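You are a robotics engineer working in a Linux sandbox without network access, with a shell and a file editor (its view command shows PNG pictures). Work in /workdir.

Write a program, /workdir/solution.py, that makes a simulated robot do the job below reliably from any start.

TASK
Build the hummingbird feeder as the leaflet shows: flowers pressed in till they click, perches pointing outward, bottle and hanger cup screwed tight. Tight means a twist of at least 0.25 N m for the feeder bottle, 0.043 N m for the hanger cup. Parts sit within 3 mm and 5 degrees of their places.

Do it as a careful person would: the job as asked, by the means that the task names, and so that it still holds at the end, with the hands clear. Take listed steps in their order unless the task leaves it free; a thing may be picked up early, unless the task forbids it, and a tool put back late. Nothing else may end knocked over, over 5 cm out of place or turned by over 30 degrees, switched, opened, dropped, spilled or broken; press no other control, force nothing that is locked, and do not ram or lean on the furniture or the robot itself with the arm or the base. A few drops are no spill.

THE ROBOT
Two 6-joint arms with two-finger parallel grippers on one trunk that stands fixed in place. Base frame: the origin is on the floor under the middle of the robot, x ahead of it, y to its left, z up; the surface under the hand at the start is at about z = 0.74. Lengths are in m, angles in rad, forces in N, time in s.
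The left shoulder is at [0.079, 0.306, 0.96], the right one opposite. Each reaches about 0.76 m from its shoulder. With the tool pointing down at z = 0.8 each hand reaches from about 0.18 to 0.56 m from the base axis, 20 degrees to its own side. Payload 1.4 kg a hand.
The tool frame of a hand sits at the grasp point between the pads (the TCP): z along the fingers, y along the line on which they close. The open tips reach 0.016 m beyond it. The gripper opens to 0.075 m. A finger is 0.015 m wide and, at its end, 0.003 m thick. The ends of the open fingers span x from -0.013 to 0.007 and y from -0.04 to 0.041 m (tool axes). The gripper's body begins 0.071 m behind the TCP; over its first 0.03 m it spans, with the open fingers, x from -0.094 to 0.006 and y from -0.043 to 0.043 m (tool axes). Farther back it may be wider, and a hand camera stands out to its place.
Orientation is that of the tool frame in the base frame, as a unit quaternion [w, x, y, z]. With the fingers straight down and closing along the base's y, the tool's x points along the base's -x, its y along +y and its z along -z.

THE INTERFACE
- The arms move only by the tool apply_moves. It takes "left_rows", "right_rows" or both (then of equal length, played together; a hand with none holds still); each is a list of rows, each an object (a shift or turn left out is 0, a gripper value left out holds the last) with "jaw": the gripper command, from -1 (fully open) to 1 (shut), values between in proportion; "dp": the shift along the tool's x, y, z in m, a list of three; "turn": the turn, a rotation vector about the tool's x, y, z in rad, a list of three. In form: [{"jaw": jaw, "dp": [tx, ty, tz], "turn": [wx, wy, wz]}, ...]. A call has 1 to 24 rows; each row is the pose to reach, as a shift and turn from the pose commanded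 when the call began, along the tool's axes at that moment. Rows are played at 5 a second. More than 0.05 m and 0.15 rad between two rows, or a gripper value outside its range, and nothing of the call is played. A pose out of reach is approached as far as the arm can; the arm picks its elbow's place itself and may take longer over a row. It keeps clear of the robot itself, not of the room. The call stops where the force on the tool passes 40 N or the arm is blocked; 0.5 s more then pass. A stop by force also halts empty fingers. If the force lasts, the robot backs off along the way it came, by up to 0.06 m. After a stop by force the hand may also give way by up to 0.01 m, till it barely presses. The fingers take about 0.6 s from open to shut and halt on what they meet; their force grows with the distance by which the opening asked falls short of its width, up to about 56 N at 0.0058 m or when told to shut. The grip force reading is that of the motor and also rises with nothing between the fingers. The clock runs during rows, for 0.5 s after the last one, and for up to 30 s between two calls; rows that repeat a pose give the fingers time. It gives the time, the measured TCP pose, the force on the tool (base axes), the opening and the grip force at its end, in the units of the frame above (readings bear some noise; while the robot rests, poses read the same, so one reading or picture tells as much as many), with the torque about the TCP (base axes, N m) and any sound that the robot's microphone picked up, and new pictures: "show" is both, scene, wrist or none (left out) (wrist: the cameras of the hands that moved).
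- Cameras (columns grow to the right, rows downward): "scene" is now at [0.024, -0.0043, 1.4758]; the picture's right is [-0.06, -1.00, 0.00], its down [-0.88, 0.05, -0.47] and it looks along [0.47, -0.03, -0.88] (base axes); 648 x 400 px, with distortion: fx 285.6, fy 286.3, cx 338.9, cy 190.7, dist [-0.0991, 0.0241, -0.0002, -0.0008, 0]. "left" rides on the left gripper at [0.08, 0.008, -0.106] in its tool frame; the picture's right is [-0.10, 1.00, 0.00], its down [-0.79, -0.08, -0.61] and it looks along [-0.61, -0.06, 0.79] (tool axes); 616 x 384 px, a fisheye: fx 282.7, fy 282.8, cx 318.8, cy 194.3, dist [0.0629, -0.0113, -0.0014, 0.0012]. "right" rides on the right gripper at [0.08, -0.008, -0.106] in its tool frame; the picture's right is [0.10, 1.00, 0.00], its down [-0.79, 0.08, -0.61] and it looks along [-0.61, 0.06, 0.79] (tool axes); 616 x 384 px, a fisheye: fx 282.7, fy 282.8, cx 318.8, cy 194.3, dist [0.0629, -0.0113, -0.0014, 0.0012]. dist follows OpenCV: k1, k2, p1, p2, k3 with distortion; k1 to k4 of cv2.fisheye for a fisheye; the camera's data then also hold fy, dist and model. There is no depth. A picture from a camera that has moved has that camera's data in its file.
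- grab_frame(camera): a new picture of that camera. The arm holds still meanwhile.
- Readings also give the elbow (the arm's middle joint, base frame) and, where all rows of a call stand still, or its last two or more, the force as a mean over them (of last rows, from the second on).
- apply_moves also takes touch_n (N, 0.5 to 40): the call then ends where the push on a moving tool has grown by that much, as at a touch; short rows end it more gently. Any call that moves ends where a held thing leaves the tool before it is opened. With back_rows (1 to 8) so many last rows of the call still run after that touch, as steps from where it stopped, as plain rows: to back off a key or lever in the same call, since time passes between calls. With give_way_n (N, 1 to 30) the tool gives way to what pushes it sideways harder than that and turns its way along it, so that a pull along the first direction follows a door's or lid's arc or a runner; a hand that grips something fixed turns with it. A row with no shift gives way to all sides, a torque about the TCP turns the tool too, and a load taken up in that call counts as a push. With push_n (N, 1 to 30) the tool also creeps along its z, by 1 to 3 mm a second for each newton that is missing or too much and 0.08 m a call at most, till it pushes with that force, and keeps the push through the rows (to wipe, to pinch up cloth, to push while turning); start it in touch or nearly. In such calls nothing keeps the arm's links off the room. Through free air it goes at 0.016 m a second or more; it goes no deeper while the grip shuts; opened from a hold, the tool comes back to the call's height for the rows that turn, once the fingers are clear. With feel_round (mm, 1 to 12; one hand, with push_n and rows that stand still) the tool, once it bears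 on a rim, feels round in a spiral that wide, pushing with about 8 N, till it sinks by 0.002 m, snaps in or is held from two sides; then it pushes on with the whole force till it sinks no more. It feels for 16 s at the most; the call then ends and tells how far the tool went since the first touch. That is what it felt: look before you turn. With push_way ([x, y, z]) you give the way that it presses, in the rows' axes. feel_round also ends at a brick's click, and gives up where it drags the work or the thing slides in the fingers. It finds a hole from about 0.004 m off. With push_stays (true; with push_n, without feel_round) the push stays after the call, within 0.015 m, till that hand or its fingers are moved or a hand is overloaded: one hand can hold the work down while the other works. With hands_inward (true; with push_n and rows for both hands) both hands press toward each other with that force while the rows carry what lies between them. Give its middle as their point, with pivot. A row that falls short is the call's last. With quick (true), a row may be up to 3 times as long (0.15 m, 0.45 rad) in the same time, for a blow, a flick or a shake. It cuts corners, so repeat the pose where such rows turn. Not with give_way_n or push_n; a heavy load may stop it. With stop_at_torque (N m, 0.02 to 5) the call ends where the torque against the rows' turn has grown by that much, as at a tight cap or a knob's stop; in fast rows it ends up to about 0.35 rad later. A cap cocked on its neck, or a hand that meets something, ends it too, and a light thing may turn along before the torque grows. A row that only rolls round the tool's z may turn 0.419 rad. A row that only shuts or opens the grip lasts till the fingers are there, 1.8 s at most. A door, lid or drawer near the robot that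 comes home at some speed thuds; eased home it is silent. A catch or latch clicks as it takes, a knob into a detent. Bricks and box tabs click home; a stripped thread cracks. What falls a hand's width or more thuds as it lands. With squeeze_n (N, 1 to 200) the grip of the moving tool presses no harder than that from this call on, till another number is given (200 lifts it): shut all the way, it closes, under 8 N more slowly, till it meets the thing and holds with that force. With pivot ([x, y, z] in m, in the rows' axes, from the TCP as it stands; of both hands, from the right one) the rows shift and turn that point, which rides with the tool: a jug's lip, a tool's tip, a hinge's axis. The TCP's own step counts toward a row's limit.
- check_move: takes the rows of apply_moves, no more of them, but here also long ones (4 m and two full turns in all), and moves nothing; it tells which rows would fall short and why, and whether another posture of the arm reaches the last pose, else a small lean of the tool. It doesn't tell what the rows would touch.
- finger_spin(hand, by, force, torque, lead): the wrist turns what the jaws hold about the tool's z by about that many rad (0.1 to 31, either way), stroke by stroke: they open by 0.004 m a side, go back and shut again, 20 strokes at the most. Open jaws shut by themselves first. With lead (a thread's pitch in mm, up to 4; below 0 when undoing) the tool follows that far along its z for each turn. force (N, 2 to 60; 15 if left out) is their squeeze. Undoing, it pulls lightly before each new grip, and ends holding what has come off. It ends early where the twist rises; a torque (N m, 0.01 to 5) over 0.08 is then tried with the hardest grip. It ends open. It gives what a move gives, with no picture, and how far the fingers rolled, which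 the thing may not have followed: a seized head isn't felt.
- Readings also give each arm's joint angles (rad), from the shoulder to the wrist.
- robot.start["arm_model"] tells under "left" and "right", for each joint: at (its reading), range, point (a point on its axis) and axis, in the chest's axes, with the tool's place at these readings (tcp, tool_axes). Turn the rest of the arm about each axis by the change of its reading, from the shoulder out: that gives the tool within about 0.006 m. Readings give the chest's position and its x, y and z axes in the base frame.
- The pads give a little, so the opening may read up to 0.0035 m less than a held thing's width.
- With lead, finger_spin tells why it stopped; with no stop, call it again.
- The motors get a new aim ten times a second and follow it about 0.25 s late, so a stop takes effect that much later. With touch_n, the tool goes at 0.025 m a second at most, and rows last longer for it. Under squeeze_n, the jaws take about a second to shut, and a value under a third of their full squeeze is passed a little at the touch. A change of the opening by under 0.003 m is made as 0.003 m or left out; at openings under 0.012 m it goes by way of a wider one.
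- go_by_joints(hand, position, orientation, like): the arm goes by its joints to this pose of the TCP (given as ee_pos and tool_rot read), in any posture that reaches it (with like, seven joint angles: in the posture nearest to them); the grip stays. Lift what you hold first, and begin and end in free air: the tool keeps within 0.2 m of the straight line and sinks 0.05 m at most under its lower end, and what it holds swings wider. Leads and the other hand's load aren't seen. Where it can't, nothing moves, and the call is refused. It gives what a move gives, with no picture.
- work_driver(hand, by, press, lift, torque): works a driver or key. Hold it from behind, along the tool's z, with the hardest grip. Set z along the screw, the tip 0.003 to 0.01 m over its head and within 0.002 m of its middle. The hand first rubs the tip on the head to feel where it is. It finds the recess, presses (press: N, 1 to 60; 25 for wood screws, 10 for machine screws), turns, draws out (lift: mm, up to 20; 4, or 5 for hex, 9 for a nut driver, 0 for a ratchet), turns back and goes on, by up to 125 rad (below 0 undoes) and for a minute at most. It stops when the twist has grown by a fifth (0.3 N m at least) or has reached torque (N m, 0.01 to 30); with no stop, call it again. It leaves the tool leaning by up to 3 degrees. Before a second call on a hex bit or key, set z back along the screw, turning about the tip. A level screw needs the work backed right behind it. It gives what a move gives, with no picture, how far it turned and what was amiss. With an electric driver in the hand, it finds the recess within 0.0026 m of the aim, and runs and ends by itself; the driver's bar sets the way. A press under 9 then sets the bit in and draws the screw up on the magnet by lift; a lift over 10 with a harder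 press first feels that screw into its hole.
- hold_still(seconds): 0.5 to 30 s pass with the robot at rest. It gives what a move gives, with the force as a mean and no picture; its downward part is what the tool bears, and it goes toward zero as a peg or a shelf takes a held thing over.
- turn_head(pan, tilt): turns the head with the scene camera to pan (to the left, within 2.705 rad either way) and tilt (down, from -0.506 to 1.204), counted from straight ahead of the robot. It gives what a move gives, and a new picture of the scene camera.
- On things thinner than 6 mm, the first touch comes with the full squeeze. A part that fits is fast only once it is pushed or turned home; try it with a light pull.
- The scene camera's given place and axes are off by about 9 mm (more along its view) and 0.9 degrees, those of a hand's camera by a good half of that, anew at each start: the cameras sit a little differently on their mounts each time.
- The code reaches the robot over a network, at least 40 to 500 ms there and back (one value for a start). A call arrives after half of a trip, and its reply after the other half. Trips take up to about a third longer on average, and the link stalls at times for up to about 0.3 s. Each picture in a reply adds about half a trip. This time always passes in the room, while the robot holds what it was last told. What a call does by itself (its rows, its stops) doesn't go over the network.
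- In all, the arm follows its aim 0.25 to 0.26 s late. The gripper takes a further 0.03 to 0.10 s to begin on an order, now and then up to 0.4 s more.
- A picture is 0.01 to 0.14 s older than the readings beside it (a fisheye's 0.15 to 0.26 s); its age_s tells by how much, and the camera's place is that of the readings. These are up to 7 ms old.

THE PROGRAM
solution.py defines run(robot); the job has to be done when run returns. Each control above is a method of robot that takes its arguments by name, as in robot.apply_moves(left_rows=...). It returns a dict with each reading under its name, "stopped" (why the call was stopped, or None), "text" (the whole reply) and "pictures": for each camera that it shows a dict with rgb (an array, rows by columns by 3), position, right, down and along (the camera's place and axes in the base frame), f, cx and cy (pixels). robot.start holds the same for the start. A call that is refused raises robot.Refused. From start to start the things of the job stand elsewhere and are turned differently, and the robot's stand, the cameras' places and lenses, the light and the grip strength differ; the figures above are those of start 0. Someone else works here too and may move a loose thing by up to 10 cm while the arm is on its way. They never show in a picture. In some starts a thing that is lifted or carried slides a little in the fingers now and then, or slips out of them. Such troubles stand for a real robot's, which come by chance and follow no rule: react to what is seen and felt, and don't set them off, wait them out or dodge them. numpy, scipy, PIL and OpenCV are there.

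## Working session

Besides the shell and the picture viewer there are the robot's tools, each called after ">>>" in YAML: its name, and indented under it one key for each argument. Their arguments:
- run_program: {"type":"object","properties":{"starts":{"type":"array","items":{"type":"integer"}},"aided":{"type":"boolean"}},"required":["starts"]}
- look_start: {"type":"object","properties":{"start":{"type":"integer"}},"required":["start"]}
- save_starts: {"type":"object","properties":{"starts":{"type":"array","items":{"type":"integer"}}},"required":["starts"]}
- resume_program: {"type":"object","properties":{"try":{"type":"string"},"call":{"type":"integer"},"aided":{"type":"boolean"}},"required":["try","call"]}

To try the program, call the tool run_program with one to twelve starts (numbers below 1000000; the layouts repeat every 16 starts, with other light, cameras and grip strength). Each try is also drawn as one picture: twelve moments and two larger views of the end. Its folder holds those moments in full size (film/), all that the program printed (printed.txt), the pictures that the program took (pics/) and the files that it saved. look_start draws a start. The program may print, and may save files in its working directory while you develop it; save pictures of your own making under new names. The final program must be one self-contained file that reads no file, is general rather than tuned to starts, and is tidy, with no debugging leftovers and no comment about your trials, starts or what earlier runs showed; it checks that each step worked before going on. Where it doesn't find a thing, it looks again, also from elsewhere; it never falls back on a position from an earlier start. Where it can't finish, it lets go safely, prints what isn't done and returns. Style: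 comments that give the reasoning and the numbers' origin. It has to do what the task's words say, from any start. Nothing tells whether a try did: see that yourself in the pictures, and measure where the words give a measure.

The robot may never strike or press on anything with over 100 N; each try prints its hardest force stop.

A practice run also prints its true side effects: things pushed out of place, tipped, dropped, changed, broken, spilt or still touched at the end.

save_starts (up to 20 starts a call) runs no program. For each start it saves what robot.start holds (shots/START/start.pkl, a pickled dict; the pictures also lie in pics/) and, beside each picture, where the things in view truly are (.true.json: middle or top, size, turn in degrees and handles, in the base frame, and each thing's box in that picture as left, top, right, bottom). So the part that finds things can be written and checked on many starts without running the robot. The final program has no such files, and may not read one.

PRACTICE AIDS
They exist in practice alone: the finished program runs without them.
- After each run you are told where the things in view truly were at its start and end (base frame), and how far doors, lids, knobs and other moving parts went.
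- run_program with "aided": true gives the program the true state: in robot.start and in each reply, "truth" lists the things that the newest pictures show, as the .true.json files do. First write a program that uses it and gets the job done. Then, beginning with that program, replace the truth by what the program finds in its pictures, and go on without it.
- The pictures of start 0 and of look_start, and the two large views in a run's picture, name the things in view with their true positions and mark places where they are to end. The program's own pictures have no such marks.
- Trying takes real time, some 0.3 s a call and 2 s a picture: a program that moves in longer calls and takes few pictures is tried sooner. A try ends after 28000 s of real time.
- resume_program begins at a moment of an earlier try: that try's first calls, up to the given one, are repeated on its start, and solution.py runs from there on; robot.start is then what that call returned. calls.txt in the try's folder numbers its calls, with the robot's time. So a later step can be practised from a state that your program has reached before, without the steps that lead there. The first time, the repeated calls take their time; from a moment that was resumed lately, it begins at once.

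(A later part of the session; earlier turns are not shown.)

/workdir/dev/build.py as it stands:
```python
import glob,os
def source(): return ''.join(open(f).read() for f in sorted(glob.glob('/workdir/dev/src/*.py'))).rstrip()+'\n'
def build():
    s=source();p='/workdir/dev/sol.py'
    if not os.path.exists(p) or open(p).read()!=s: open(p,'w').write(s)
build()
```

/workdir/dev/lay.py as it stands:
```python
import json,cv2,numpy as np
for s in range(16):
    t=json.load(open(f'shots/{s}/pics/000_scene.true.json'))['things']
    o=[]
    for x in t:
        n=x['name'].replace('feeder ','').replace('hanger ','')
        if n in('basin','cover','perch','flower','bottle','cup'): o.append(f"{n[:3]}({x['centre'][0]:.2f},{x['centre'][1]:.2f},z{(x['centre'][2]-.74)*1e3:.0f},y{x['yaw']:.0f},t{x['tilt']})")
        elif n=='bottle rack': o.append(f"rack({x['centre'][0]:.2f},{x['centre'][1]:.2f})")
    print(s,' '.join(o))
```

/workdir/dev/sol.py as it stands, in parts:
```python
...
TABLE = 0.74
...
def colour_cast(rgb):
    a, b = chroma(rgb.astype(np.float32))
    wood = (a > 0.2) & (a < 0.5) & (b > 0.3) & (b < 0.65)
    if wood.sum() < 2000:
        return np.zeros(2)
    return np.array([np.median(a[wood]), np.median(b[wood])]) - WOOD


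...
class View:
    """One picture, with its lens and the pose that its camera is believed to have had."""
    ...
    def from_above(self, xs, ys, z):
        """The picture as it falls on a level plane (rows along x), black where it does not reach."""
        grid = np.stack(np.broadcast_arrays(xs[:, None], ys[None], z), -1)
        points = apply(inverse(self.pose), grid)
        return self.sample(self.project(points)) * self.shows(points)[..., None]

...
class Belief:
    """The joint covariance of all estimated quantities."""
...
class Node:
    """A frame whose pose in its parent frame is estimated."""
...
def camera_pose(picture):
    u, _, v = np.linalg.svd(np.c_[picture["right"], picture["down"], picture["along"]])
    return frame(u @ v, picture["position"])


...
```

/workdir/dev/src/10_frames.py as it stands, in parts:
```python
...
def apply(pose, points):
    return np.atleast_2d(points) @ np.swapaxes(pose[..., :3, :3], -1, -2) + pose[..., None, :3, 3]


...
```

View /workdir/start0/pics/000_scene.png

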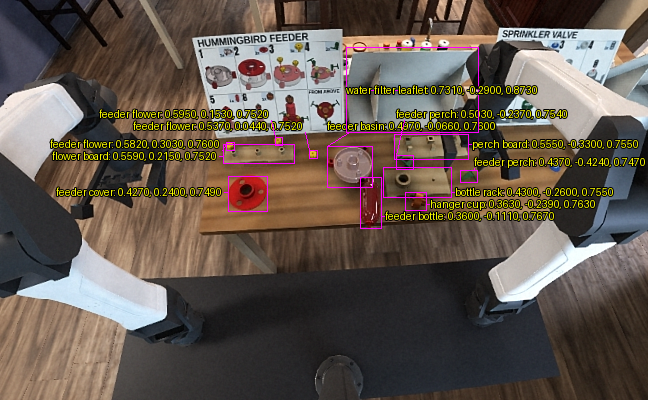

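```bash
cd /workdir; python dev/lay.py; cat dev/rb.py; cat solution.py; python - <<'E'
import json
t=json.load(open('shots/0/pics/000_scene.true.json'))
print(t.keys())
for x in t['things']:
    if 'feeder' in x['name'] or 'cup' in x['name'] or 'board' in x['name']: print(x)
E
```

```text
0 bas(0.50,-0.07,z20,y170,t0) cov(0.43,0.24,z9,y-121,t0) per(0.53,-0.52,z7,y135,t34) per(0.50,-0.24,z14,y57,t90) per(0.44,-0.42,z7,y-76,t34) flo(0.54,0.04,z12,y21,t0) flo(0.58,0.30,z20,y163,t0) flo(0.59,0.15,z12,y-148,t0) bot(0.36,-0.11,z27,y82,t90) cup(0.36,-0.24,z23,y65,t90) rack(0.43,-0.26)
1 bas(0.47,-0.02,z20,y91,t0) cov(0.34,0.17,z9,y26,t0) per(0.54,-0.30,z14,y-51,t43) per(0.36,-0.39,z7,y105,t34) per(0.49,-0.45,z14,y-161,t43) flo(0.48,0.33,z12,y28,t0) flo(0.30,0.04,z12,y-11,t0) flo(0.46,0.18,z12,y105,t0) bot(0.49,-0.15,z28,y-173,t90) cup(0.39,-0.43,z27,y53,t45) rack(0.36,-0.23)
2 bas(0.58,-0.01,z20,y0,t0) cov(0.44,0.08,z9,y-97,t0) per(0.62,-0.19,z11,y97,t46) per(0.63,-0.33,z23,y62,t10) per(0.41,-0.43,z7,y-140,t34) flo(0.48,0.23,z12,y18,t0) flo(0.56,0.23,z12,y167,t0) flo(0.42,-0.04,z12,y5,t0) bot(0.43,-0.24,z35,y72,t90) cup(0.45,-0.10,z23,y179,t90) rack(0.45,-0.25)
3 bas(0.52,-0.11,z20,y-86,t0) cov(0.44,0.09,z9,y-85,t0) per(0.54,-0.45,z15,y111,t34) per(0.48,-0.55,z7,y-124,t34) per(0.34,-0.28,z7,y-175,t34) flo(0.44,0.19,z12,y-4,t0) flo(0.51,0.29,z12,y-29,t0) flo(0.53,0.20,z12,y-23,t0) bot(0.38,-0.18,z28,y84,t90) cup(0.39,-0.40,z27,y156,t43) rack(0.44,-0.30)
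4 bas(0.46,-0.03,z20,y-166,t0) cov(0.46,0.20,z9,y37,t0) per(0.57,-0.30,z11,y-167,t46) per(0.63,-0.20,z11,y-91,t22) per(0.53,-0.39,z7,y23,t34) flo(0.65,0.29,z12,y4,t0) flo(0.60,0.24,z20,y149,t0) flo(0.58,0.31,z12,y-147,t0) bot(0.39,-0.25,z28,y-122,t90) cup(0.55,-0.14,z27,y-135,t43) rack(0.48,-0.26)
5 bas(0.42,-0.17,z20,y-90,t0) cov(0.27,0.07,z9,y124,t0) per(0.44,-0.29,z10,y-40,t32) per(0.39,-0.54,z7,y87,t34) per(0.48,-0.41,z11,y160,t22) flo(0.27,-0.07,z12,y-139,t0) flo(0.50,0.20,z12,y-34,t0) flo(0.39,0.08,z12,y31,t0) bot(0.29,-0.20,z28,y42,t90) cup(0.26,-0.41,z23,y-107,t90) rack(0.33,-0.36)
6 bas(0.42,-0.07,z20,y-90,t0) cov(0.32,0.14,z9,y62,t0) per(0.45,-0.20,z11,y-142,t32) per(0.46,-0.34,z25,y160,t0) per(0.48,-0.53,z7,y-85,t34) flo(0.44,0.03,z12,y78,t0) flo(0.49,0.10,z12,y53,t90) flo(0.25,0.04,z12,y-37,t180) bot(0.24,-0.00,z28,y-73,t90) cup(0.32,-0.42,z23,y-170,t90) rack(0.33,-0.26)
7 bas(0.47,0.03,z20,y-91,t0) cov(0.40,0.31,z9,y-42,t0) per(0.55,-0.13,z15,y151,t34) per(0.55,-0.26,z15,y124,t34) per(0.55,-0.40,z7,y-71,t34) flo(0.47,0.19,z12,y139,t180) flo(0.51,0.36,z12,y28,t0) flo(0.41,0.13,z12,y-102,t0) bot(0.34,-0.26,z28,y66,t90) cup(0.43,-0.30,z23,y86,t90) rack(0.43,-0.16)
8 bas(0.36,0.01,z20,y-95,t0) cov(0.27,0.18,z9,y-83,t0) per(0.40,-0.25,z23,y-15,t10) per(0.26,-0.40,z7,y49,t34) per(0.39,-0.17,z23,y-13,t10) flo(0.28,0.27,z12,y92,t0) flo(0.34,0.20,z12,y170,t180) flo(0.19,0.08,z12,y134,t0) bot(0.18,-0.17,z28,y-1,t90) cup(0.26,-0.21,z31,y122,t90) rack(0.25,-0.21)
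9 bas(0.39,-0.12,z20,y-94,t0) cov(0.27,0.07,z9,y42,t0) per(0.41,-0.26,z15,y-153,t34) per(0.34,-0.54,z7,y109,t34) per(0.34,-0.48,z7,y19,t34) flo(0.41,0.29,z12,y-65,t0) flo(0.45,0.17,z12,y149,t0) flo(0.25,-0.15,z12,y-127,t0) bot(0.21,-0.24,z33,y-100,t97) cup(0.23,-0.46,z23,y-76,t90) rack(0.28,-0.31)
10 bas(0.43,-0.06,z20,y-89,t0) cov(0.31,0.18,z9,y-150,t0) per(0.28,-0.24,z7,y-117,t34) per(0.57,-0.31,z13,y108,t78) per(0.38,-0.50,z7,y-34,t34) flo(0.51,0.04,z12,y-125,t0) flo(0.42,0.26,z12,y-95,t0) flo(0.33,-0.08,z12,y-4,t0) bot(0.36,-0.31,z36,y89,t90) cup(0.33,-0.37,z31,y-132,t90) rack(0.37,-0.30)
11 bas(0.42,0.04,z20,y-79,t0) cov(0.34,0.23,z9,y70,t0) per(0.46,-0.42,z7,y-174,t34) per(0.42,-0.17,z25,y72,t0) per(0.23,-0.10,z7,y139,t34) flo(0.36,0.34,z12,y27,t0) flo(0.31,0.11,z12,y20,t0) flo(0.28,0.05,z12,y66,t0) bot(0.25,-0.20,z28,y-107,t90) cup(0.30,-0.29,z23,y-121,t90) rack(0.33,-0.16)
12 bas(0.58,-0.03,z20,y-93,t0) cov(0.49,0.14,z9,y-96,t0) per(0.43,-0.03,z7,y-175,t34) per(0.64,-0.40,z17,y80,t110) per(0.46,-0.42,z7,y-9,t34) flo(0.39,0.06,z12,y-141,t0) flo(0.49,0.25,z12,y-15,t0) flo(0.54,0.25,z12,y-65,t0) bot(0.38,-0.20,z28,y-79,t90) cup(0.51,-0.28,z31,y106,t90) rack(0.47,-0.24)
13 bas(0.50,-0.01,z20,y66,t0) cov(0.42,0.23,z9,y110,t0) per(0.57,-0.21,z19,y-179,t7) per(0.51,-0.16,z11,y-27,t22) per(0.53,-0.43,z7,y0,t34) flo(0.60,0.21,z12,y142,t0) flo(0.52,0.37,z12,y150,t0) flo(0.53,0.13,z12,y-28,t0) bot(0.35,-0.38,z28,y-139,t90) cup(0.36,-0.26,z31,y173,t90) rack(0.40,-0.23)
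14 bas(0.41,-0.01,z20,y-88,t0) cov(0.31,0.24,z9,y69,t0) per(0.24,-0.10,z7,y125,t34) per(0.45,-0.12,z7,y-2,t34) per(0.46,-0.42,z7,y-155,t34) flo(0.41,0.38,z12,y148,t0) flo(0.24,-0.00,z12,y-133,t0) flo(0.44,0.10,z12,y-146,t0) bot(0.27,-0.30,z32,y-95,t95) cup(0.34,-0.44,z23,y-10,t90) rack(0.35,-0.20)
15 bas(0.50,-0.04,z20,y178,t0) cov(0.42,0.17,z9,y5,t0) per(0.56,-0.26,z25,y180,t0) per(0.54,-0.52,z7,y173,t34) per(0.58,-0.18,z7,y-97,t34) flo(0.52,0.34,z12,y-121,t0) flo(0.59,0.09,z20,y-105,t0) flo(0.46,0.28,z12,y152,t0) bot(0.46,-0.13,z27,y76,t90) cup(0.39,-0.44,z23,y-137,t90) rack(0.43,-0.26)
import numpy as np, pickle, time
from kin import *
np.set_printoptions(precision=4,suppress=True,linewidth=170)
CAM_T={'left':np.array([0.08,0.008,-0.106]),'right':np.array([0.08,-0.008,-0.106])}
class RB:
    def __init__(s,robot):
        s.r=robot;s.last=dict(robot.start);s.log=[];s.pics=[]
        s.cmd={k:pose_of(robot.start,k) for k in SG}
        s.truth0=robot.start.get('truth')
    def take(s,r,tag=''):
        s.last.update(r)
        s.log.append(dict(tag=tag,cmd={k:v.copy() for k,v in s.cmd.items()},r={k:v for k,v in r.items() if k!='pictures'}))
        if r.get('stopped'): print('STOP',tag,r['stopped'])
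        for c,p in (r.get('pictures') or {}).items():
            s.pics.append(dict(cam=c,pic=p,tag=tag,read={k:v for k,v in s.last.items() if k not in('pictures','arm_model')},cmd={k:v.copy() for k,v in s.cmd.items()}))
        return r
    def rows(s,side,poses,jaw=None):
        out=[]
        for M in poses:
            D=inv(s.cmd[side])@M
            row={'dp':D[:3,3].tolist(),'turn':rlog(D[:3,:3]).tolist()}
            if jaw is not None: row['jaw']=jaw
            out.append(row)
        return out
    def play(s,side,poses,tag='',jaw=None,**kw):
        for i in range(0,len(poses),24):
            ch=poses[i:i+24]
            r=s.r.apply_moves(**{side+'_rows':s.rows(side,ch,jaw)},**kw)
            s.cmd[side]=ch[-1].copy()
            s.take(r,tag)
            if r['stopped']:
                s.cmd[side]=pose_of(r,side);break
        return r
    def line(s,side,M,step=0.03,astep=0.12,hold=0,**kw):
        A=s.cmd[side];d=M[:3,3]-A[:3,3];w=rlog(A[:3,:3].T@M[:3,:3])
        n=int(max(np.linalg.norm(d)/step,np.linalg.norm(w)/astep))+1
        return s.play(side,[T(A[:3,:3]@rv(w*i/n),A[:3,3]+d*i/n) for i in range(1,n+1)]+[M]*hold,**kw)
    def jmove(s,side,M,hold=1,**kw):
        q0=ik(side,s.cmd[side]);q1=ik(side,M)
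        assert margin(q1)>0,(q1,)
        n=2
        while True:
            P=[fk(side,q0+(q1-q0)*i/n) for i in range(n+1)]
            if all(np.linalg.norm(a[:3,3]-b[:3,3])<0.035 and np.linalg.norm(rlog(a[:3,:3].T@b[:3,:3]))<0.13 for a,b in zip(P,P[1:])): break
            n+=1
        return s.play(side,P[1:]+[M]*hold,**kw)
    def jaw(s,side,width,**kw):
        return s.play(side,[s.cmd[side]],jaw=1-2*width/0.075,**kw)
    def snap(s,cam,tag=''):
        return s.take(s.r.grab_frame(camera=cam),tag)['pictures'][cam]
    def pose(s,side): return pose_of(s.last,side)
    def save(s,name='data.pkl'): pickle.dump(dict(log=s.log,pics=s.pics,truth0=s.truth0),open(name,'wb'))
def tool(p,yaw=0,pitch=0,roll=0):
    """pitch>0: fingers point away (to +x of the yawed frame)"""
    return T(Rz(yaw)@Ry(-pitch)@Rx(roll)@DOWN,p)
def view_pose(side,target,dist,yaw,pitch,roll=0,up=0.3):
    """tool pose that has target 'up' rad above the camera axis at dist"""
    R=tool([0,0,0],yaw,pitch,roll)[:3,:3]
    a=np.arctan2(0.61,0.79)-up
    pt=CAM_T[side]+dist*np.array([-np.sin(a),0,np.cos(a)])
    return T(R,np.array(target)-R@pt)
import sys; sys.path.insert(0,'/workdir/dev')
from rb import *
def run(robot):
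    R=RB(robot)
    for side in SG: R.jmove(side,tool([0.24,-0.47*SG[side],0.96],-0.5*SG[side]))
    R.take(robot.turn_head(pan=0.0,tilt=1.0),'scene')
    R.save()
dict_keys(['time_s', 'things'])
{'name': 'feeder basin', 'centre': [0.497, -0.066, 0.76], 'size': [0.136, 0.131, 0.04], 'yaw': 170.0, 'tilt': 0, 'foot_top_z': [0.74, 0.78], 'box': [327, 146, 372, 187]}
{'name': 'feeder cover', 'centre': [0.427, 0.24, 0.749], 'size': [0.114, 0.113, 0.018], 'yaw': -121.0, 'tilt': 0, 'foot_top_z': [0.74, 0.758], 'box': [228, 176, 267, 211]}
{'name': 'feeder perch', 'centre': [0.526, -0.517, 0.747], 'size': [0.043, 0.042, 0.034], 'yaw': 135.0, 'tilt': 34, 'foot_top_z': [0.721, 0.773]}
{'name': 'feeder perch', 'centre': [0.503, -0.237, 0.754], 'size': [0.043, 0.042, 0.034], 'yaw': 57.0, 'tilt': 90, 'foot_top_z': [0.727, 0.781], 'box': [396, 155, 413, 169]}
{'name': 'feeder perch', 'centre': [0.437, -0.424, 0.747], 'size': [0.043, 0.042, 0.034], 'yaw': -76.0, 'tilt': 34, 'foot_top_z': [0.721, 0.773], 'box': [460, 170, 477, 182]}
{'name': 'feeder flower', 'centre': [0.537, 0.044, 0.752], 'size': [0.025, 0.025, 0.024], 'yaw': 21.0, 'tilt': 0, 'foot_top_z': [0.74, 0.763], 'box': [309, 150, 317, 158]}
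{'name': 'feeder flower', 'centre': [0.582, 0.303, 0.76], 'size': [0.025, 0.025, 0.024], 'yaw': 163.0, 'tilt': 0, 'foot_top_z': [0.748, 0.771], 'box': [226, 142, 234, 150]}
{'name': 'feeder flower', 'centre': [0.595, 0.153, 0.752], 'size': [0.025, 0.025, 0.024], 'yaw': -148.0, 'tilt': 0, 'foot_top_z': [0.74, 0.763], 'box': [275, 137, 282, 145]}
{'name': 'feeder bottle', 'centre': [0.36, -0.111, 0.767], 'size': [0.056, 0.056, 0.147], 'yaw': 82.0, 'tilt': 90, 'foot_top_z': [0.735, 0.8], 'box': [360, 177, 381, 228]}
{'name': 'hanger cup', 'centre': [0.363, -0.239, 0.763], 'size': [0.046, 0.046, 0.059], 'yaw': 65.0, 'tilt': 90, 'foot_top_z': [0.74, 0.786], 'box': [405, 192, 426, 210]}
{'name': 'perch board', 'centre': [0.555, -0.33, 0.755], 'size': [0.23, 0.08, 0.029], 'yaw': -90.0, 'tilt': 0, 'foot_top_z': [0.74, 0.769], 'box': [394, 134, 468, 159]}
{'name': 'flower board', 'centre': [0.559, 0.215, 0.752], 'size': [0.22, 0.06, 0.024], 'yaw': -91.0, 'tilt': 0, 'foot_top_z': [0.74, 0.764], 'box': [223, 144, 294, 163]}
```

```bash
cd /workdir; cat dev/geo.py | head -120; cat dev/load.py; ls runs/006_start5 runs/006_start5/pics | head -60; cat runs/008_start5/printed.txt | head -70
```

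```text
import numpy as np, cv2
from scipy.spatial import Delaunay
from kin import *
def xf(M,P): return np.asarray(P)@M[:3,:3].T+M[:3,3]
def unit(v): return v/np.linalg.norm(v,axis=-1,keepdims=True)
def ring(r,n,c=(0,0),a0=0.0,true=False):
    a=a0+np.arange(n)*2*np.pi/n
    if not true: r=r*(1+(np.pi/n)**2/3)
    return np.c_[c[0]+r*np.cos(a),c[1]+r*np.sin(a)]
def loft(loops,closed=False):
    """loops: list of (n,3), counter-clockwise seen from above, going up on the outside"""
    n=len(loops[0]);V=np.vstack(loops);F=[];m=len(loops)
    i=np.arange(n);j=(i+1)%n
    for k in range(m if closed else m-1):
        a,b=k*n,(k+1)%m*n
        F+=[np.c_[a+i,a+j,b+j],np.c_[a+i,b+j,b+i]]
    if not closed:
        V=np.vstack([V,loops[0].mean(0),loops[-1].mean(0)])
        F+=[np.c_[np.full(n,m*n),j,i],np.c_[np.full(n,m*n+1),(m-1)*n+i,(m-1)*n+j]]
    return V,np.vstack(F)
def at(P,z): return np.c_[P,np.full(len(P),z)]
def lathe(prof,n,closed=False,c=(0,0),a0=0.0,true=False): return loft([at(ring(r,n,c,a0,true),z) for r,z in prof],closed)
def square(prof,closed=False): return lathe([(h*2**.5,z) for h,z in prof],4,closed,a0=np.pi/4,true=True)
def plate(outer,holes,z0,z1):
    P=np.vstack([outer]+holes);tri=Delaunay(P).simplices
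    own=np.concatenate([np.full(len(l),k) for k,l in enumerate([outer]+holes)])
    tri=tri[~((own[tri]==own[tri[:,:1]]).all(1)&(own[tri[:,0]]>0))]
    n=len(P);F=[tri[:,::-1],tri+n];s=0
    for k,l in enumerate([outer]+holes):
        i=s+np.arange(len(l));j=np.roll(i,-1 if k==0 else 1);s+=len(l)
        F+=[np.c_[i,j,j+n],np.c_[i,j+n,i+n]]
    return np.vstack([at(P,z0),at(P,z1)]),np.vstack(F)
def moved(s,M): return xf(M,s[0]),s[1]
class Mesh:
    def __init__(s,solids):
        V=[];F=[];C=[];n=0
        for (v,f),c in solids:
            V.append(v);F.append(f+n);C+=[c]*len(f);n+=len(v)
        s.V=np.vstack(V);s.F=np.vstack(F);s.C=np.array(C)
        t=s.V[s.F];s.N=unit(np.cross(t[:,1]-t[:,0],t[:,2]-t[:,0]))
        e=np.vstack([s.F[:,[0,1]],s.F[:,[1,2]],s.F[:,[2,0]]]);f=np.tile(np.arange(len(s.F)),3)
        e.sort(1);o=np.lexsort(e.T);e,f=e[o],f[o]
        s.E=e[::2];s.EF=f.reshape(-1,2)
        assert (e[::2]==e[1::2]).all()
        cs=(s.N[s.EF[:,0]]*s.N[s.EF[:,1]]).sum(1)
        keep=cs<0.99999;s.E,s.EF,s.sharp=s.E[keep],s.EF[keep],cs[keep]<0.5
class View:
    def __init__(s,pic,name=''):
        s.name=name;s.rgb=pic['rgb'];s.img=cv2.GaussianBlur(pic['rgb'].astype(np.float32),(0,0),0.6)
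        R=np.c_[pic['right'],pic['down'],pic['along']];u,_,vt=np.linalg.svd(R)
        s.pose=T(u@vt,pic['position']);s.read=s.pose.copy()
        s.f=np.array([pic['f'],pic['fy']]);s.c=np.array([pic['cx'],pic['cy']]);s.k=np.array(pic['dist'],float);s.fish=pic['model']=='fisheye'
    def proj(s,P):
        x,y,z=P[...,0],P[...,1],P[...,2];k=s.k
        if s.fish:
            r=np.hypot(x,y)+1e-12;t=np.arctan2(r,z);t2=t*t
            g=t*(1+t2*(k[0]+t2*(k[1]+t2*(k[2]+t2*k[3]))))/r
            return np.stack([x*g,y*g],-1)*s.f+s.c
        x=x/z;y=y/z;r2=x*x+y*y;g=1+r2*(k[0]+r2*(k[1]+r2*k[4]))
        return np.stack([x*g+2*k[2]*x*y+k[3]*(r2+2*x*x),y*g+k[2]*(r2+2*y*y)+2*k[3]*x*y],-1)*s.f+s.c
    def pix(s,P): return s.proj(xf(inv(s.pose),P))
    def rays(s,uv):
        uv=np.asarray(uv,float).reshape(-1,2);w=(uv-s.c)/s.f;g=w.copy()
        for _ in range(8):
            if s.fish:
                t=np.linalg.norm(g,axis=1,keepdims=True)+1e-12;d=np.c_[g/t*np.sin(t),np.cos(t)]
            else: d=np.c_[g,np.ones(len(g))]
            g=g+(w-(s.proj(d)-s.c)/s.f)*(0.8 if s.fish else 1)
        return unit(d)
    def on_plane(s,uv,z):
        d=s.rays(uv)@s.pose[:3,:3].T;o=s.pose[:3,3];return o+d*((z-o[2])/d[:,2])[:,None]
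def cast(tris,D):
    """tris (m,3,3) in camera frame, front facing; D (p,3) unit rays -> distance, index"""
    a,b,c=tris[:,0],tris[:,1],tris[:,2];D=D.astype(np.float32)
    hit=None
    for u,v in((a,b),(b,c),(c,a)):
        h=D@np.cross(u,v).T.astype(np.float32)<=0
        hit=h if hit is None else hit&h
    i,j=np.nonzero(hit);n=np.cross(b-a,c-a)
    t=(n*a).sum(1)[j]/((n[j]*D[i]).sum(1)-1e-20)
    o=np.argsort(-t);o=o[t[o]>0]
    dist=np.full(len(D),np.inf);idx=np.full(len(D),-1);dist[i[o]]=t[o];idx[i[o]]=j[o]
    return dist,idx
def contour(view,bodies,step=3.0,creases=True):
    """bodies: list of (mesh,pose). returns per body dict of visible edge samples"""
    W=inv(view.pose);tris=[];cols=[];loc=[]
    for m,P in bodies:
        M=W@P;V=xf(M,m.V);front=((m.N@M[:3,:3].T)*V[m.F[:,0]]).sum(1)<0
        tris.append(V[m.F[front]]);cols.append(m.C[front]);loc.append((V,front))
    tris=np.vstack(tris);cols=np.concatenate(cols+[['']]);out=[]
    for (m,P),(V,front) in zip(bodies,loc):
        f=front[m.EF];sil=f[:,0]!=f[:,1]
        e=np.nonzero(sil|(m.sharp&f.all(1)&creases))[0]
        A,B=V[m.E[e,0]],V[m.E[e,1]];L=np.linalg.norm(view.proj(A)-view.proj(B),axis=1)
        cum=np.r_[0,np.cumsum(L)];pos=np.arange(step/2,cum[-1],step);k=np.searchsorted(cum,pos)-1
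        t=((pos-cum[k])/L[k])[:,None];e=e[k];X=A[k]*(1-t)+B[k]*t;tan=unit(B[k]-A[k])
        u=view.proj(X);d=unit(view.proj(X+1e-5*tan)-u);n=np.c_[d[:,1],-d[:,0]]
        side=unit(np.cross(tan,X));side*=np.sign(((view.proj(X+1e-5*side)-u)*n).sum(1))[:,None]
        r=np.linalg.norm(X,axis=1);D=X/r[:,None];eps=0.7/view.f[0]
        d0,i0=cast(tris,unit(D-eps*side));d1,i1=cast(tris,unit(D+eps*side))
        ok=(np.maximum(d0,d1)>r-0.002)&(np.minimum(d0,d1)>r-0.012)&(u>4).all(1)&(u<np.array(view.rgb.shape[1::-1])-5).all(1)
        flip=d1<d0;n[flip]*=-1
        ci,co=cols[np.where(flip,i1,i0)],cols[np.where(flip,i0,i1)]
        step_=np.abs(np.minimum(d0,9)-np.minimum(d1,9))>0.002
        ok&=(ci!='')&(step_|m.sharp[e]|(ci!=co))
        out.append(dict(e=e[ok],t=t[ok],u=u[ok],n=n[ok],ci=ci[ok],co=co[ok],jump=step_[ok]))
    return out
def edge_pts(m,c): return m.V[m.E[c['e'],0]]*(1-c['t'])+m.V[m.E[c['e'],1]]*c['t']
def search(view,u,n,reach):
    ts=np.arange(-reach-1,reach+1.01,0.5);P=(u[:,None]+n[:,None]*ts[None,:,None]).astype(np.float32)
    S=cv2.remap(view.img,P[...,0],P[...,1],cv2.INTER_CUBIC)
    g=np.linalg.norm(S[:,2:]-S[:,:-2],axis=2);ts=ts[1:-1]
    pk=(g[:,1:-1]>=g[:,:-2])&(g[:,1:-1]>g[:,2:])
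    sc=pk*np.sqrt(g[:,1:-1])*np.exp(-0.5*(ts[1:-1]/(0.6*reach))**2)
    k=sc.argmax(1)+1;i=np.arange(len(u));a,b,c=g[i,k-1],g[i,k],g[i,k+1]
    return ts[k]+0.25*(a-c)/(a-2*b+c-1e-6),b*(sc.max(1)>0)
def draw(view,bodies,z=3,box=None,step=3.0):
    cs=contour(view,bodies,step)
    U=np.vstack([c['u'] for c in cs])
    if box is None: box=np.r_[np.maximum(U.min(0)-12,0),U.max(0)+12].astype(int)
import sys; sys.path.insert(0,'/workdir/dev')
from cal3 import *
from models import *
import glob,json
CAL=pickle.load(open('/workdir/tmp/cal3.pkl','rb'))['005_start5']
def hand(side,M):
    q=ik(side,M);return model(side,CAL[side],q,grav(side,q),np.zeros(6))
def calview(pic,side,name=''):
    v=View(pic,name);H,C=hand(side,v.read@inv(mount0(side)));v.pose=H@C;v.side=side;return v
def views006():
    names=[]
    for n,k in [('flower',7),('basin',5),('fboard',3),('basin',7),('bottle',8),('cup',9),('perch',9),('pboard',4),('rack',3)]: names+=[n]*k
    fs=[f for f in sorted(glob.glob('/workdir/runs/006_start5/pics/*.png')) if 'scene' not in f and '000_' not in f]
    out={}
    for n,f in zip(names,fs):
        pic=json.load(open(f[:-3]+'json'));pic['rgb']=cv2.imread(f)[:,:,::-1].copy()
        out.setdefault(n,[]).append(calview(pic,'left' if 'left' in f else 'right',f))
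    return out
runs/006_start5:
calls.txt
film
film.png
pics
printed.txt
solution.py

runs/006_start5/pics:
000_left.json
000_left.png
000_right.json
000_right.png
000_scene.json
000_scene.png
004_scene.json
004_scene.png
006_left.json
006_left.png
009_left.json
009_left.png
013_left.json
013_left.png
016_left.json
016_left.png
021_left.json
021_left.png
026_left.json
026_left.png
031_left.json
031_left.png
037_left.json
037_left.png
042_left.json
042_left.png
044_left.json
044_left.png
050_left.json
050_left.png
052_left.json
052_left.png
057_left.json
057_left.png
063_left.json
063_left.png
067_left.json
067_left.png
073_right.json
073_right.png
075_right.json
075_right.png
078_right.json
078_right.png
080_right.json
080_right.png
085_right.json
085_right.png
088_right.json
088_right.png
093_right.json
k2 cmd [ 8. 26. 26. 14. 12. 14.] q [ 7.2 16.2 17.2 12.7 11.9  7.8] p [-12.1   2.4  -6.7] [0.1, 0.3, -0.4] [0.01, -0.01, -0.01]
k2.2 cmd [ 8.8 28.6 28.6 15.4 13.2 15.4] q [ 7.1 19.7 24.8 13.3 11.4 10.8] p [-15.9   3.   -8.9] [0.0, -0.4, -0.5] [0.01, -0.01, -0.03]
k2.4 cmd [ 9.6 31.2 31.2 16.8 14.4 16.8] q [ 5.8 19.7 27.7 12.5 12.2 10.5] p [-16.8   3.7  -9.4] [-0.1, -0.8, -0.3] [0.02, -0.02, 0.02]
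k2.6 cmd [10.4 33.8 33.8 18.2 15.6 18.2] q [ 5.8 27.9 29.7 18.  14.4 12.5] p [-20.    4.8 -11.3] [-1.7, -0.2, 0.5] [0.02, 0.02, 0.0]
k1.6 cmd [ 6.4 20.8 20.8 11.2  9.6 11.2] q [ 8.4 25.4 28.4 14.6 14.4 11.7] p [-18.4   3.8 -10.7] [0.4, 1.4, -0.3] [0.01, 0.01, -0.02]
k1 cmd [ 4. 13. 13.  7.  6.  7.] q [ 3.9 25.9 21.2  9.7 10.7 10.5] p [-14.4   3.5 -10.2] [0.0, -0.3, -1.0] [-0.01, 0.0, -0.01]
k0.6 cmd [2.4 7.8 7.8 4.2 3.6 4.2] q [ 3.7 23.  17.1  7.4  9.2 10.3] p [-11.8   2.7  -8.7] [-0.6, -0.4, -1.1] [0.0, 0.01, -0.04]
k0.4 cmd [1.6 5.2 5.2 2.8 2.4 2.8] q [ 3.8 17.  12.4  4.7  7.7  7.8] p [-8.7  1.8 -6.5] [-0.2, -0.6, -1.1] [-0.01, 0.01, -0.01]
k0.2 cmd [0.8 2.6 2.6 1.4 1.2 1.4] q [ 1.9 16.7  9.3  4.9  7.2  6. ] p [-7.3  1.9 -6.1] [1.0, -0.3, -0.1] [0.01, 0.0, -0.01]
k0 cmd [ 0.  0.  0. -0.  0.  0.] q [ 1.7 14.2  5.5  1.7  3.2  5.7] p [-4.7  0.8 -4.9] [0.9, 0.0, -0.7] [0.02, 0.0, 0.01]
k-0.2 cmd [-0.8 -2.6 -2.6 -1.4 -1.2 -1.4] q [ 1.8 12.5  1.6  2.   2.7  5.8] p [-3.3  0.2 -3.9] [1.6, -0.7, -0.7] [0.04, 0.04, 0.01]
k-0.4 cmd [-1.6 -5.2 -5.2 -2.8 -2.4 -2.8] q [-0.  12.1  1.1  1.8  0.5  1.5] p [-2.5  0.8 -3.5] [0.1, 0.5, -0.4] [0.0, -0.01, 0.04]
k-0.6 cmd [-2.4 -7.8 -7.8 -4.2 -3.6 -4.2] q [ 0.6  5.3 -2.3 -0.4  2.8  2.1] p [ 0.3  0.2 -1.1] [-1.2, -0.6, -0.5] [0.0, -0.02, -0.02]
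k0.5 cmd [2.  6.5 6.5 3.5 3.  3.5] q [ 1.5  5.1  1.5 -0.   2.4  1.5] p [-1.4  0.2 -1.7] [0.8, -0.4, -0.1] [-0.01, 0.01, -0.01]
k1 cmd [ 4. 13. 13.  7.  6.  7.] q [ 1.4  5.2 10.7  3.7  6.4  1.5] p [-5.7  1.8 -3.1] [0.0, -1.0, 0.0] [-0.01, 0.0, -0.01]
k1.2 cmd [ 4.8 15.6 15.6  8.4  7.2  8.4] q [ 2.   6.4 13.6  5.   5.   2. ] p [-7.1  1.6 -3.6] [0.6, 0.9, -0.1] [0.01, 0.01, 0.0]
k1.4 cmd [ 5.6 18.2 18.2  9.8  8.4  9.8] q [ 1.9  7.4 18.7  5.5  9.2  3.9] p [-9.1  2.8 -4.8] [-0.1, 0.2, 0.8] [0.01, 0.03, 0.02]
k1.6 cmd [ 6.4 20.8 20.8 11.2  9.6 11.2] q [ 3.4  7.3 20.   3.4  9.2  4.5] p [-9.6  2.5 -5.2] [-0.4, -0.4, 0.7] [-0.03, -0.03, -0.01]
k1.8 cmd [ 7.2 23.4 23.4 12.6 10.8 12.6] q [ 5.4 11.9 20.   7.4  9.2  5.5] p [-11.2   2.3  -6. ] [-0.8, 0.2, -0.1] [0.01, 0.0, -0.02]
k1.8 cmd [ 7.2 23.4 23.4 12.6 10.8 12.6] q [ 5.5 11.8 20.5  8.   9.2  5.6] p [-11.4   2.3  -6.1] [0.2, 0.7, 0.0] [-0.01, 0.0, 0.0]
low cmd [ 0.  0.  0.  0.  0. -0.] q [  3.4 -12.4  -2.4   5.4   7.9   4.4] p [ 2.4 -0.4  4.2] [0.1, -0.6, 1.4] [0.0, 0.02, 0.03]
dz10 cmd [  0.   26.7   6.1 -32.8   0.    0. ] q [  2.2  13.7  -0.2 -26.    8.1   4.2] p [ 3.5 -0.4 -5.3] [-0.4, -0.4, 1.0] [0.03, 0.01, 0.0]
dz15 cmd [  0.   40.4   8.6 -49.    0.    0. ] q [  2.4  27.5   4.4 -42.8   7.9   3.3] p [  3.   -0.4 -10.6] [0.2, -0.4, 1.4] [0.0, -0.02, -0.01]
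dz20 cmd [  0.   54.3  10.7 -65.    0.    0. ] q [  2.1  28.    5.3 -45.7   8.1   4.1] p [  3.2  -0.3 -11. ] [-0.7, -0.9, 5.2] [0.02, -0.02, -0.01]
dz25 cmd [  0.   68.4  12.5 -80.9   0.    0. ] q [  2.5  29.7   5.  -46.1   8.1   3.5] p [  3.3  -0.5 -11.4] [-0.6, 0.4, 9.1] [0.04, -0.02, 0.07]
dz30 cmd [  0.   82.7  13.8 -96.5   0.    0. ] q [  2.3  32.    4.  -45.9   7.9   3.2] p [  3.3  -0.4 -11.8] [-1.7, 0.0, 11.4] [-0.02, -0.08, 0.0]
dz40 cmd [   0.   111.9   15.4 -127.3    0.     0. ] q [  1.9  37.1  -2.4 -40.3   7.2   1.9] p [  3.1  -0.3 -12.3] [-2.5, -0.2, 17.6] [0.0, -0.1, 0.01]
dz50 cmd [   0.   141.9   15.4 -157.4    0.     0. ] q [  1.7  45.7 -12.6 -31.5   7.5   1.7] p [  3.6  -0.2 -13.1] [-2.4, 1.2, 24.1] [0.0, -0.15, 0.02]
dz60 cmd [   0.   172.6   14.  -186.6    0.     0. ] q [  1.4  52.8 -19.  -25.3   6.8   1.5] p [  3.4  -0.2 -13.9] [-2.7, 1.5, 31.0] [0.0, -0.21, 0.03]
dz70 cmd [   0.   203.9   11.  -214.9    0.     0. ] q [  0.7  67.6 -26.6 -18.6   7.2   0.7] p [  1.8   0.5 -17.2] [-2.8, 1.3, 35.1] [0.0, -0.22, 0.03]
low cmd [0. 0. 0. 0. 0. 0.] q [  3.4 -12.7 -10.7   5.1   5.9   0.9] p [ 5.6 -1.3  5.5] [0.1, -0.6, -0.2] [0.02, 0.0, -0.02]
STOP  stopped in row 6 (left hand): the force on the tool changed by as much as was asked; the commanded pose now lies on the row's line, as far along as the tool got
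touch cmd [  0.7  28.6   0.3 -39.6   6.6   0.6] q [  0.6  28.1   0.8 -40.5   6.9   0.6] p [  3.8   0.  -10.1] [0.8, -0.8, 2.1] [0.02, -0.03, 0.01]
time_s: 42.1
left_ee_pos: [0.3638, 0.22, 0.7549]
left_tool_rot: [0.006, 0.0, 1.0, 0.002]
left_force: [0.8, -0.8, 2.1]
left_moment: [0.02, -0.03, 0.01]
left_width: 0.0
left_finger_force: 38.1
left_joint angles: [0.229, 0.628, 0.0, 1.965, 0.536, 1.578, 0.229]
left_elbow: [0.2308, 0.2599, 1.1739]
right_ee_pos: [0.2702, -0.4502, 0.9592]
right_tool_rot: [-0.003, 0.001, 1.0, -0.001]
right_force: [-0.2, -0.4, -0.4]
right_moment: [0.01, -0.02, -0.01]
right_width: 0.0749
right_finger_force: 0.1
right_joint angles: [-0.531, 0.098, 0.0, 1.808, 1.241, 1.576, -0.529]
right_elbow: [0.0993, -0.3229, 1.2232]
left joints allow a turn about the tool's z of: [2.443, -1.92]
chest position: [0.0, -0.0001, 0.9601]
chest axes: [[1.0, 0.0, 0.0], [0.0, 1.0, 0.0], [0.0, 0.0, 1.0]]
head pan, tilt: [-0.215, 1.127]
stopped in row 6 (left hand): the force on the tool changed by as much as was asked; the commanded pose now lies on the row's line, as far along as the tool got
still cmd [  0.7  28.6   0.3 -39.6   6.6   0.6] q [  0.6  28.2   0.6 -40.4   5.9   0.5] p [  3.9   0.  -10.1] [0.2, -0.8, 0.5] [-0.01, -0.04, 0.03]
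push cmd [  0.7  28.6   0.3 -39.6   6.6   0.6] q [  0.6  34.6  -0.5 -45.2   6.9   0.6] p [  4.1  -0.1 -12. ] [-2.2, 1.2, 14.9] [0.04, -0.05, 0.02]
time_s: 46.4
left_ee_pos: [0.3641, 0.2199, 0.753]
left_tool_rot: [0.006, 0.0, 1.0, 0.002]
left_force: [-2.2, 1.2, 14.9]
left_mean force: [-1.54, 0.61, 11.87]
left_moment: [0.04, -0.05, 0.02]
left_width: 0.0
left_finger_force: 38.5
left_joint angles: [0.229, 0.635, 0.0, 1.963, 0.532, 1.578, 0.229]
left_elbow: [0.2321, 0.26, 1.1731]
right_ee_pos: [0.2703, -0.4502, 0.9592]
right_tool_rot: [-0.003, 0.001, 1.0, -0.001]
right_force: [0.5, 0.2, 0.1]
```

```bash
cd /workdir
sed -n 120,150p dev/geo.py; cat dev/dims2.py | head -60; head -30 runs/008_start5/calls.txt; python - <<'E'
import pickle
d=pickle.load(open('/workdir/runs/009_start16/data.pkl','rb'))
print([ (p['cam'],p['tag']) for p in d['pics']]); print(d['log'][-1]['r']['text'])
E
```

```text
    if box is None: box=np.r_[np.maximum(U.min(0)-12,0),U.max(0)+12].astype(int)
    im=cv2.resize(view.rgb[box[1]:box[3],box[0]:box[2],::-1],None,fx=z,fy=z,interpolation=cv2.INTER_CUBIC)
    for p in ((U-box[:2]+0.5)*z-0.5).round().astype(int): cv2.circle(im,tuple(p.tolist()),1,(255,255,0),-1)
    return im
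def tile(ims,cols,out):
    h=max(i.shape[0] for i in ims);w=max(i.shape[1] for i in ims)
    ims=[cv2.copyMakeBorder(i,0,h-i.shape[0],0,w-i.shape[1],0) for i in ims]
    while len(ims)%cols: ims.append(np.zeros_like(ims[0]))
    cv2.imwrite(out,np.vstack([np.hstack(ims[i:i+cols]) for i in range(0,len(ims),cols)]))
def nudge(M,x): return M@T(rv(x[3:]),x[:3])
import sys; sys.path.insert(0,'/workdir/dev')
import build, sol as S, inspect, time
from load import *
class Cam:
    def __init__(s,M): s.M=M
    def pose(s): return s.M
def newview(v):
    w=S.View(dict(rgb=v.rgb,f=v.f[0],fy=v.f[1],cx=v.c[0],cy=v.c[1],dist=v.k,model='fisheye' if v.fish else 'radial'),Cam(v.pose),np.zeros(2));return w
class Old:
    def __init__(s,sh): s.V,s.F,s.C,s.N,s.E,s.EF,s.sharp=sh.vertices,sh.faces,sh.colours.astype(str),sh.normals,sh.edges,sh.sides,sh.sharp
FING=Old(S.fingers_shape(0.075))
def occ(v): return [(FING,v.pose@inv(nudge(mount0(v.side),CAL[v.side][6:12])))]
def defaults(f): return {k:float(p.default) for k,p in inspect.signature(f).parameters.items()}
def fitdims(build,par,free,views,P,sched,psig=(.01,.01,.01,.1,.1,.1),vs=(0.0007,0.004),dw=1.0):
    par=dict(par);n=len(views);acc=np.zeros((n+1,6));nv=[newview(v) for v in views]
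    for reach,fd in sched:
        m=Old(build(**par));ms=[Old(build(**{**par,k:par[k]+0.01})) for k in free] if fd else []
        nf=len(ms);N=nf+6*n+6;H=np.zeros((N,N));g=np.zeros(N);stat=[]
        for i,v in enumerate(views):
            Pi=nudge(P,acc[i]);c=contour(v,[(m,Pi)]+occ(v),2.0)[0]
            k=c['ci']!='7';c={a:b[k] for a,b in c.items()}
            if not len(c['u']): continue
            ci=np.array([int(x or 0) for x in c['ci']]);co=np.array([int(x or 0) for x in c['co']])
            X=edge_pts(m,c);r,st=nv[i].find_edges(c['u'],c['n'],ci,co,reach)
            f=lambda Q,Y:((v.pix(xf(Q,Y))-c['u'])*c['n']).sum(1)
            J=np.zeros((len(X),N))
            for k,mk in enumerate(ms):
                Y=mk.V[m.E[c['e'],0]]*(1-c['t'])+mk.V[m.E[c['e'],1]]*c['t'];J[:,k]=f(Pi,Y)/0.01
            for k in range(6): J[:,N-6+k]=J[:,nf+6*i+k]=f(nudge(Pi,np.eye(6)[k]*1e-6),X)/1e-6
            w=st*np.where(ci==co,0.4*(reach<=5),1)/(1+(r/(0.4*reach))**2)**2/(0.3*reach)**2
            H+=J.T@(J*w[:,None]);g+=J.T@(w*r);s=ci!=co;stat.append(round(float(np.mean(((st>.3)*S.ramp(abs(r),1.6,.6))[s])),2))
        pw=np.r_[[vs[0]]*3+[vs[1]]*3];pw=np.r_[np.tile(pw,n),psig]**-2.
        H+=np.diag(np.r_[[dw]*nf,pw]);g[nf:]-=pw*acc.ravel()
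        x=np.linalg.solve(H,g)
        for k in range(nf): par[free[k]]+=x[k]
        acc+=x[nf:].reshape(-1,6);P=nudge(P,x[-6:])
    sd=np.sqrt(np.diag(np.linalg.inv(H)))[:nf]
    print(', '.join(f'{k}={par[k]:.2f}({s:.2f})' for k,s in zip(free,sd)),stat)
    return par,P,[nudge(P,a) for a in acc[:-1]]
if __name__=='__main__':
  V=views006();flat=lambda n,p=2*np.pi:S.turn(S.Z,S.circle(n,p))
  cfg=dict(flower=(S.flower_shape,(.376,.079),S.all_turns(100,2,np.pi/3),5),basin=(S.basin_shape,(.41,-.172),flat(24,2*np.pi/3),2),bottle=(S.bottle_shape,(.275,-.2),S.all_turns(500,1),2),
    cup=(S.cup_shape,(.245,-.405),S.all_turns(180,3,np.pi),3.3),perch=(S.perch_shape,(.37,-.545),S.all_turns(150,20),4),
    rack=(S.rack_shape,(.312,-.36),flat(120),1.2),pboard=(S.perch_board_shape,(.437,-.43),flat(120),1.2),fboard=(S.flower_board_shape,(.455,.116),flat(60,np.pi),1.2))
  for name in sys.argv[1:]:
    build_,c,turns,z=cfg[name];sh=build_();vs=V[name];t=time.time()
    pts,col=sh.skin(0.7*S.match_cell(sh.radius))
    Ps=S.match_poses([newview(v) for v in vs[:2]],pts,col,turns,np.array(c),0.03,(0,.004,.008),4,np.zeros((0,3)))
    print(name,len(pts),'match %.1fs'%(time.time()-t),[np.r_[P[:3,3]*1e3,np.degrees(Rot.from_matrix(P[:3,:3]).as_euler('ZYX'))].round().astype(int).tolist() for P in Ps])
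    par=defaults(build_);P=Ps[0]
    if name in('rack','pboard'): P=[p for p in Ps if p[1,0]<0][0]
    if name=='bottle': P=[p for p in Ps if p[0,2]<-.5][0]
    psig=(.01,.01,.0003,.002,.002,.1) if name in('rack','pboard','fboard','basin') else (.01,.01,.01,.1,.1,.1)
    if psig[2]<.001: P[2,3]=0.74
    par,P,ps=fitdims(build_,par,list(par),vs,P,[(10,0)]*4+[(7,0)]*3+[(5,1)]*4+[(3,1)]*4+[(2,1)]*4,vs=(0.001,0.004),psig=psig)
    m=Old(build_(**par));print('  ',P[:3,3],np.degrees(Rot.from_matrix(P[:3,:3]).as_euler('ZYX')),'size',np.ptp(m.V,axis=0)*1e3,'zmin',xf(P,m.V)[:,2].min())
    tile([draw(v,[(m,p)],z) for v,p in list(zip(vs,ps))[-8:]],4,f'tmp/{name}.png')
1 1.8 s apply_moves
2 4.7 s apply_moves
3 5.5 s apply_moves
4 6.3 s apply_moves
5 7.2 s apply_moves
6 8.0 s apply_moves
7 8.8 s apply_moves
8 9.7 s apply_moves
9 10.5 s apply_moves
10 11.4 s apply_moves
11 12.3 s apply_moves
12 13.3 s apply_moves
13 14.4 s apply_moves
14 15.2 s apply_moves
15 16.1 s apply_moves
16 16.9 s apply_moves
17 17.7 s apply_moves
18 18.6 s apply_moves
19 19.4 s apply_moves
20 20.2 s apply_moves
21 21.1 s apply_moves
22 21.9 s apply_moves
23 23.2 s apply_moves
24 24.2 s apply_moves
25 25.8 s apply_moves
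26 27.3 s apply_moves
27 28.7 s apply_moves
28 30.2 s apply_moves
29 31.6 s apply_moves
30 33.2 s apply_moves
[('scene', 'scene')]
time_s: 5.8
left_ee_pos: [0.2412, 0.4689, 0.9585]
left_tool_rot: [-0.003, -0.24, 0.971, 0.003]
left_force: [0.7, 0.2, 0.0]
left_moment: [0.02, 0.02, -0.05]
left_width: 0.075
left_finger_force: 0.1
left_joint angles: [-0.707, 0.077, 0.0, 1.833, 1.236, 1.58, -0.22]
left_elbow: [0.0911, 0.3259, 1.2229]
right_ee_pos: [0.2379, -0.4718, 0.9634]
right_tool_rot: [0.001, 0.248, 0.969, -0.001]
right_force: [-0.6, 0.8, 0.0]
right_moment: [-0.02, 0.03, 0.01]
right_width: 0.075
right_finger_force: 0.0
right_joint angles: [-0.728, 0.068, 0.0, 1.82, 1.251, 1.573, -0.227]
right_elbow: [0.0882, -0.325, 1.2229]
chest position: [0.0001, 0.0, 0.9599]
chest axes: [[1.0, 0.0, 0.0], [0.0, 1.0, 0.0], [0.0, 0.0, 1.0]]
head pan, tilt: [0.0, 1.002]
```

```bash
cd /workdir; python - <<'E'
import pickle,cv2,numpy as np,sys
sys.path.insert(0,'dev'); import build
from sol import *
ims=[]
for s in (16,18,20,24,25,22):
    p=pickle.load(open(f'runs/009_start{s}/data.pkl','rb'))['pics'][-1]['pic']
    b=Belief(); v=View(p,Node(b,None,camera_pose(p),np.zeros(6)),colour_cast(p['rgb']))
    im=v.from_above(np.arange(0.1,0.85,0.003),np.arange(-0.7,0.65,0.003),TABLE)
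    ims.append(np.clip(im,0,255).astype(np.uint8)[::-1,::-1,::-1])
cv2.imwrite('tmp/a.png',np.vstack([np.hstack(ims[:3]),np.hstack(ims[3:])]))
E
```

```text
(no output)
```

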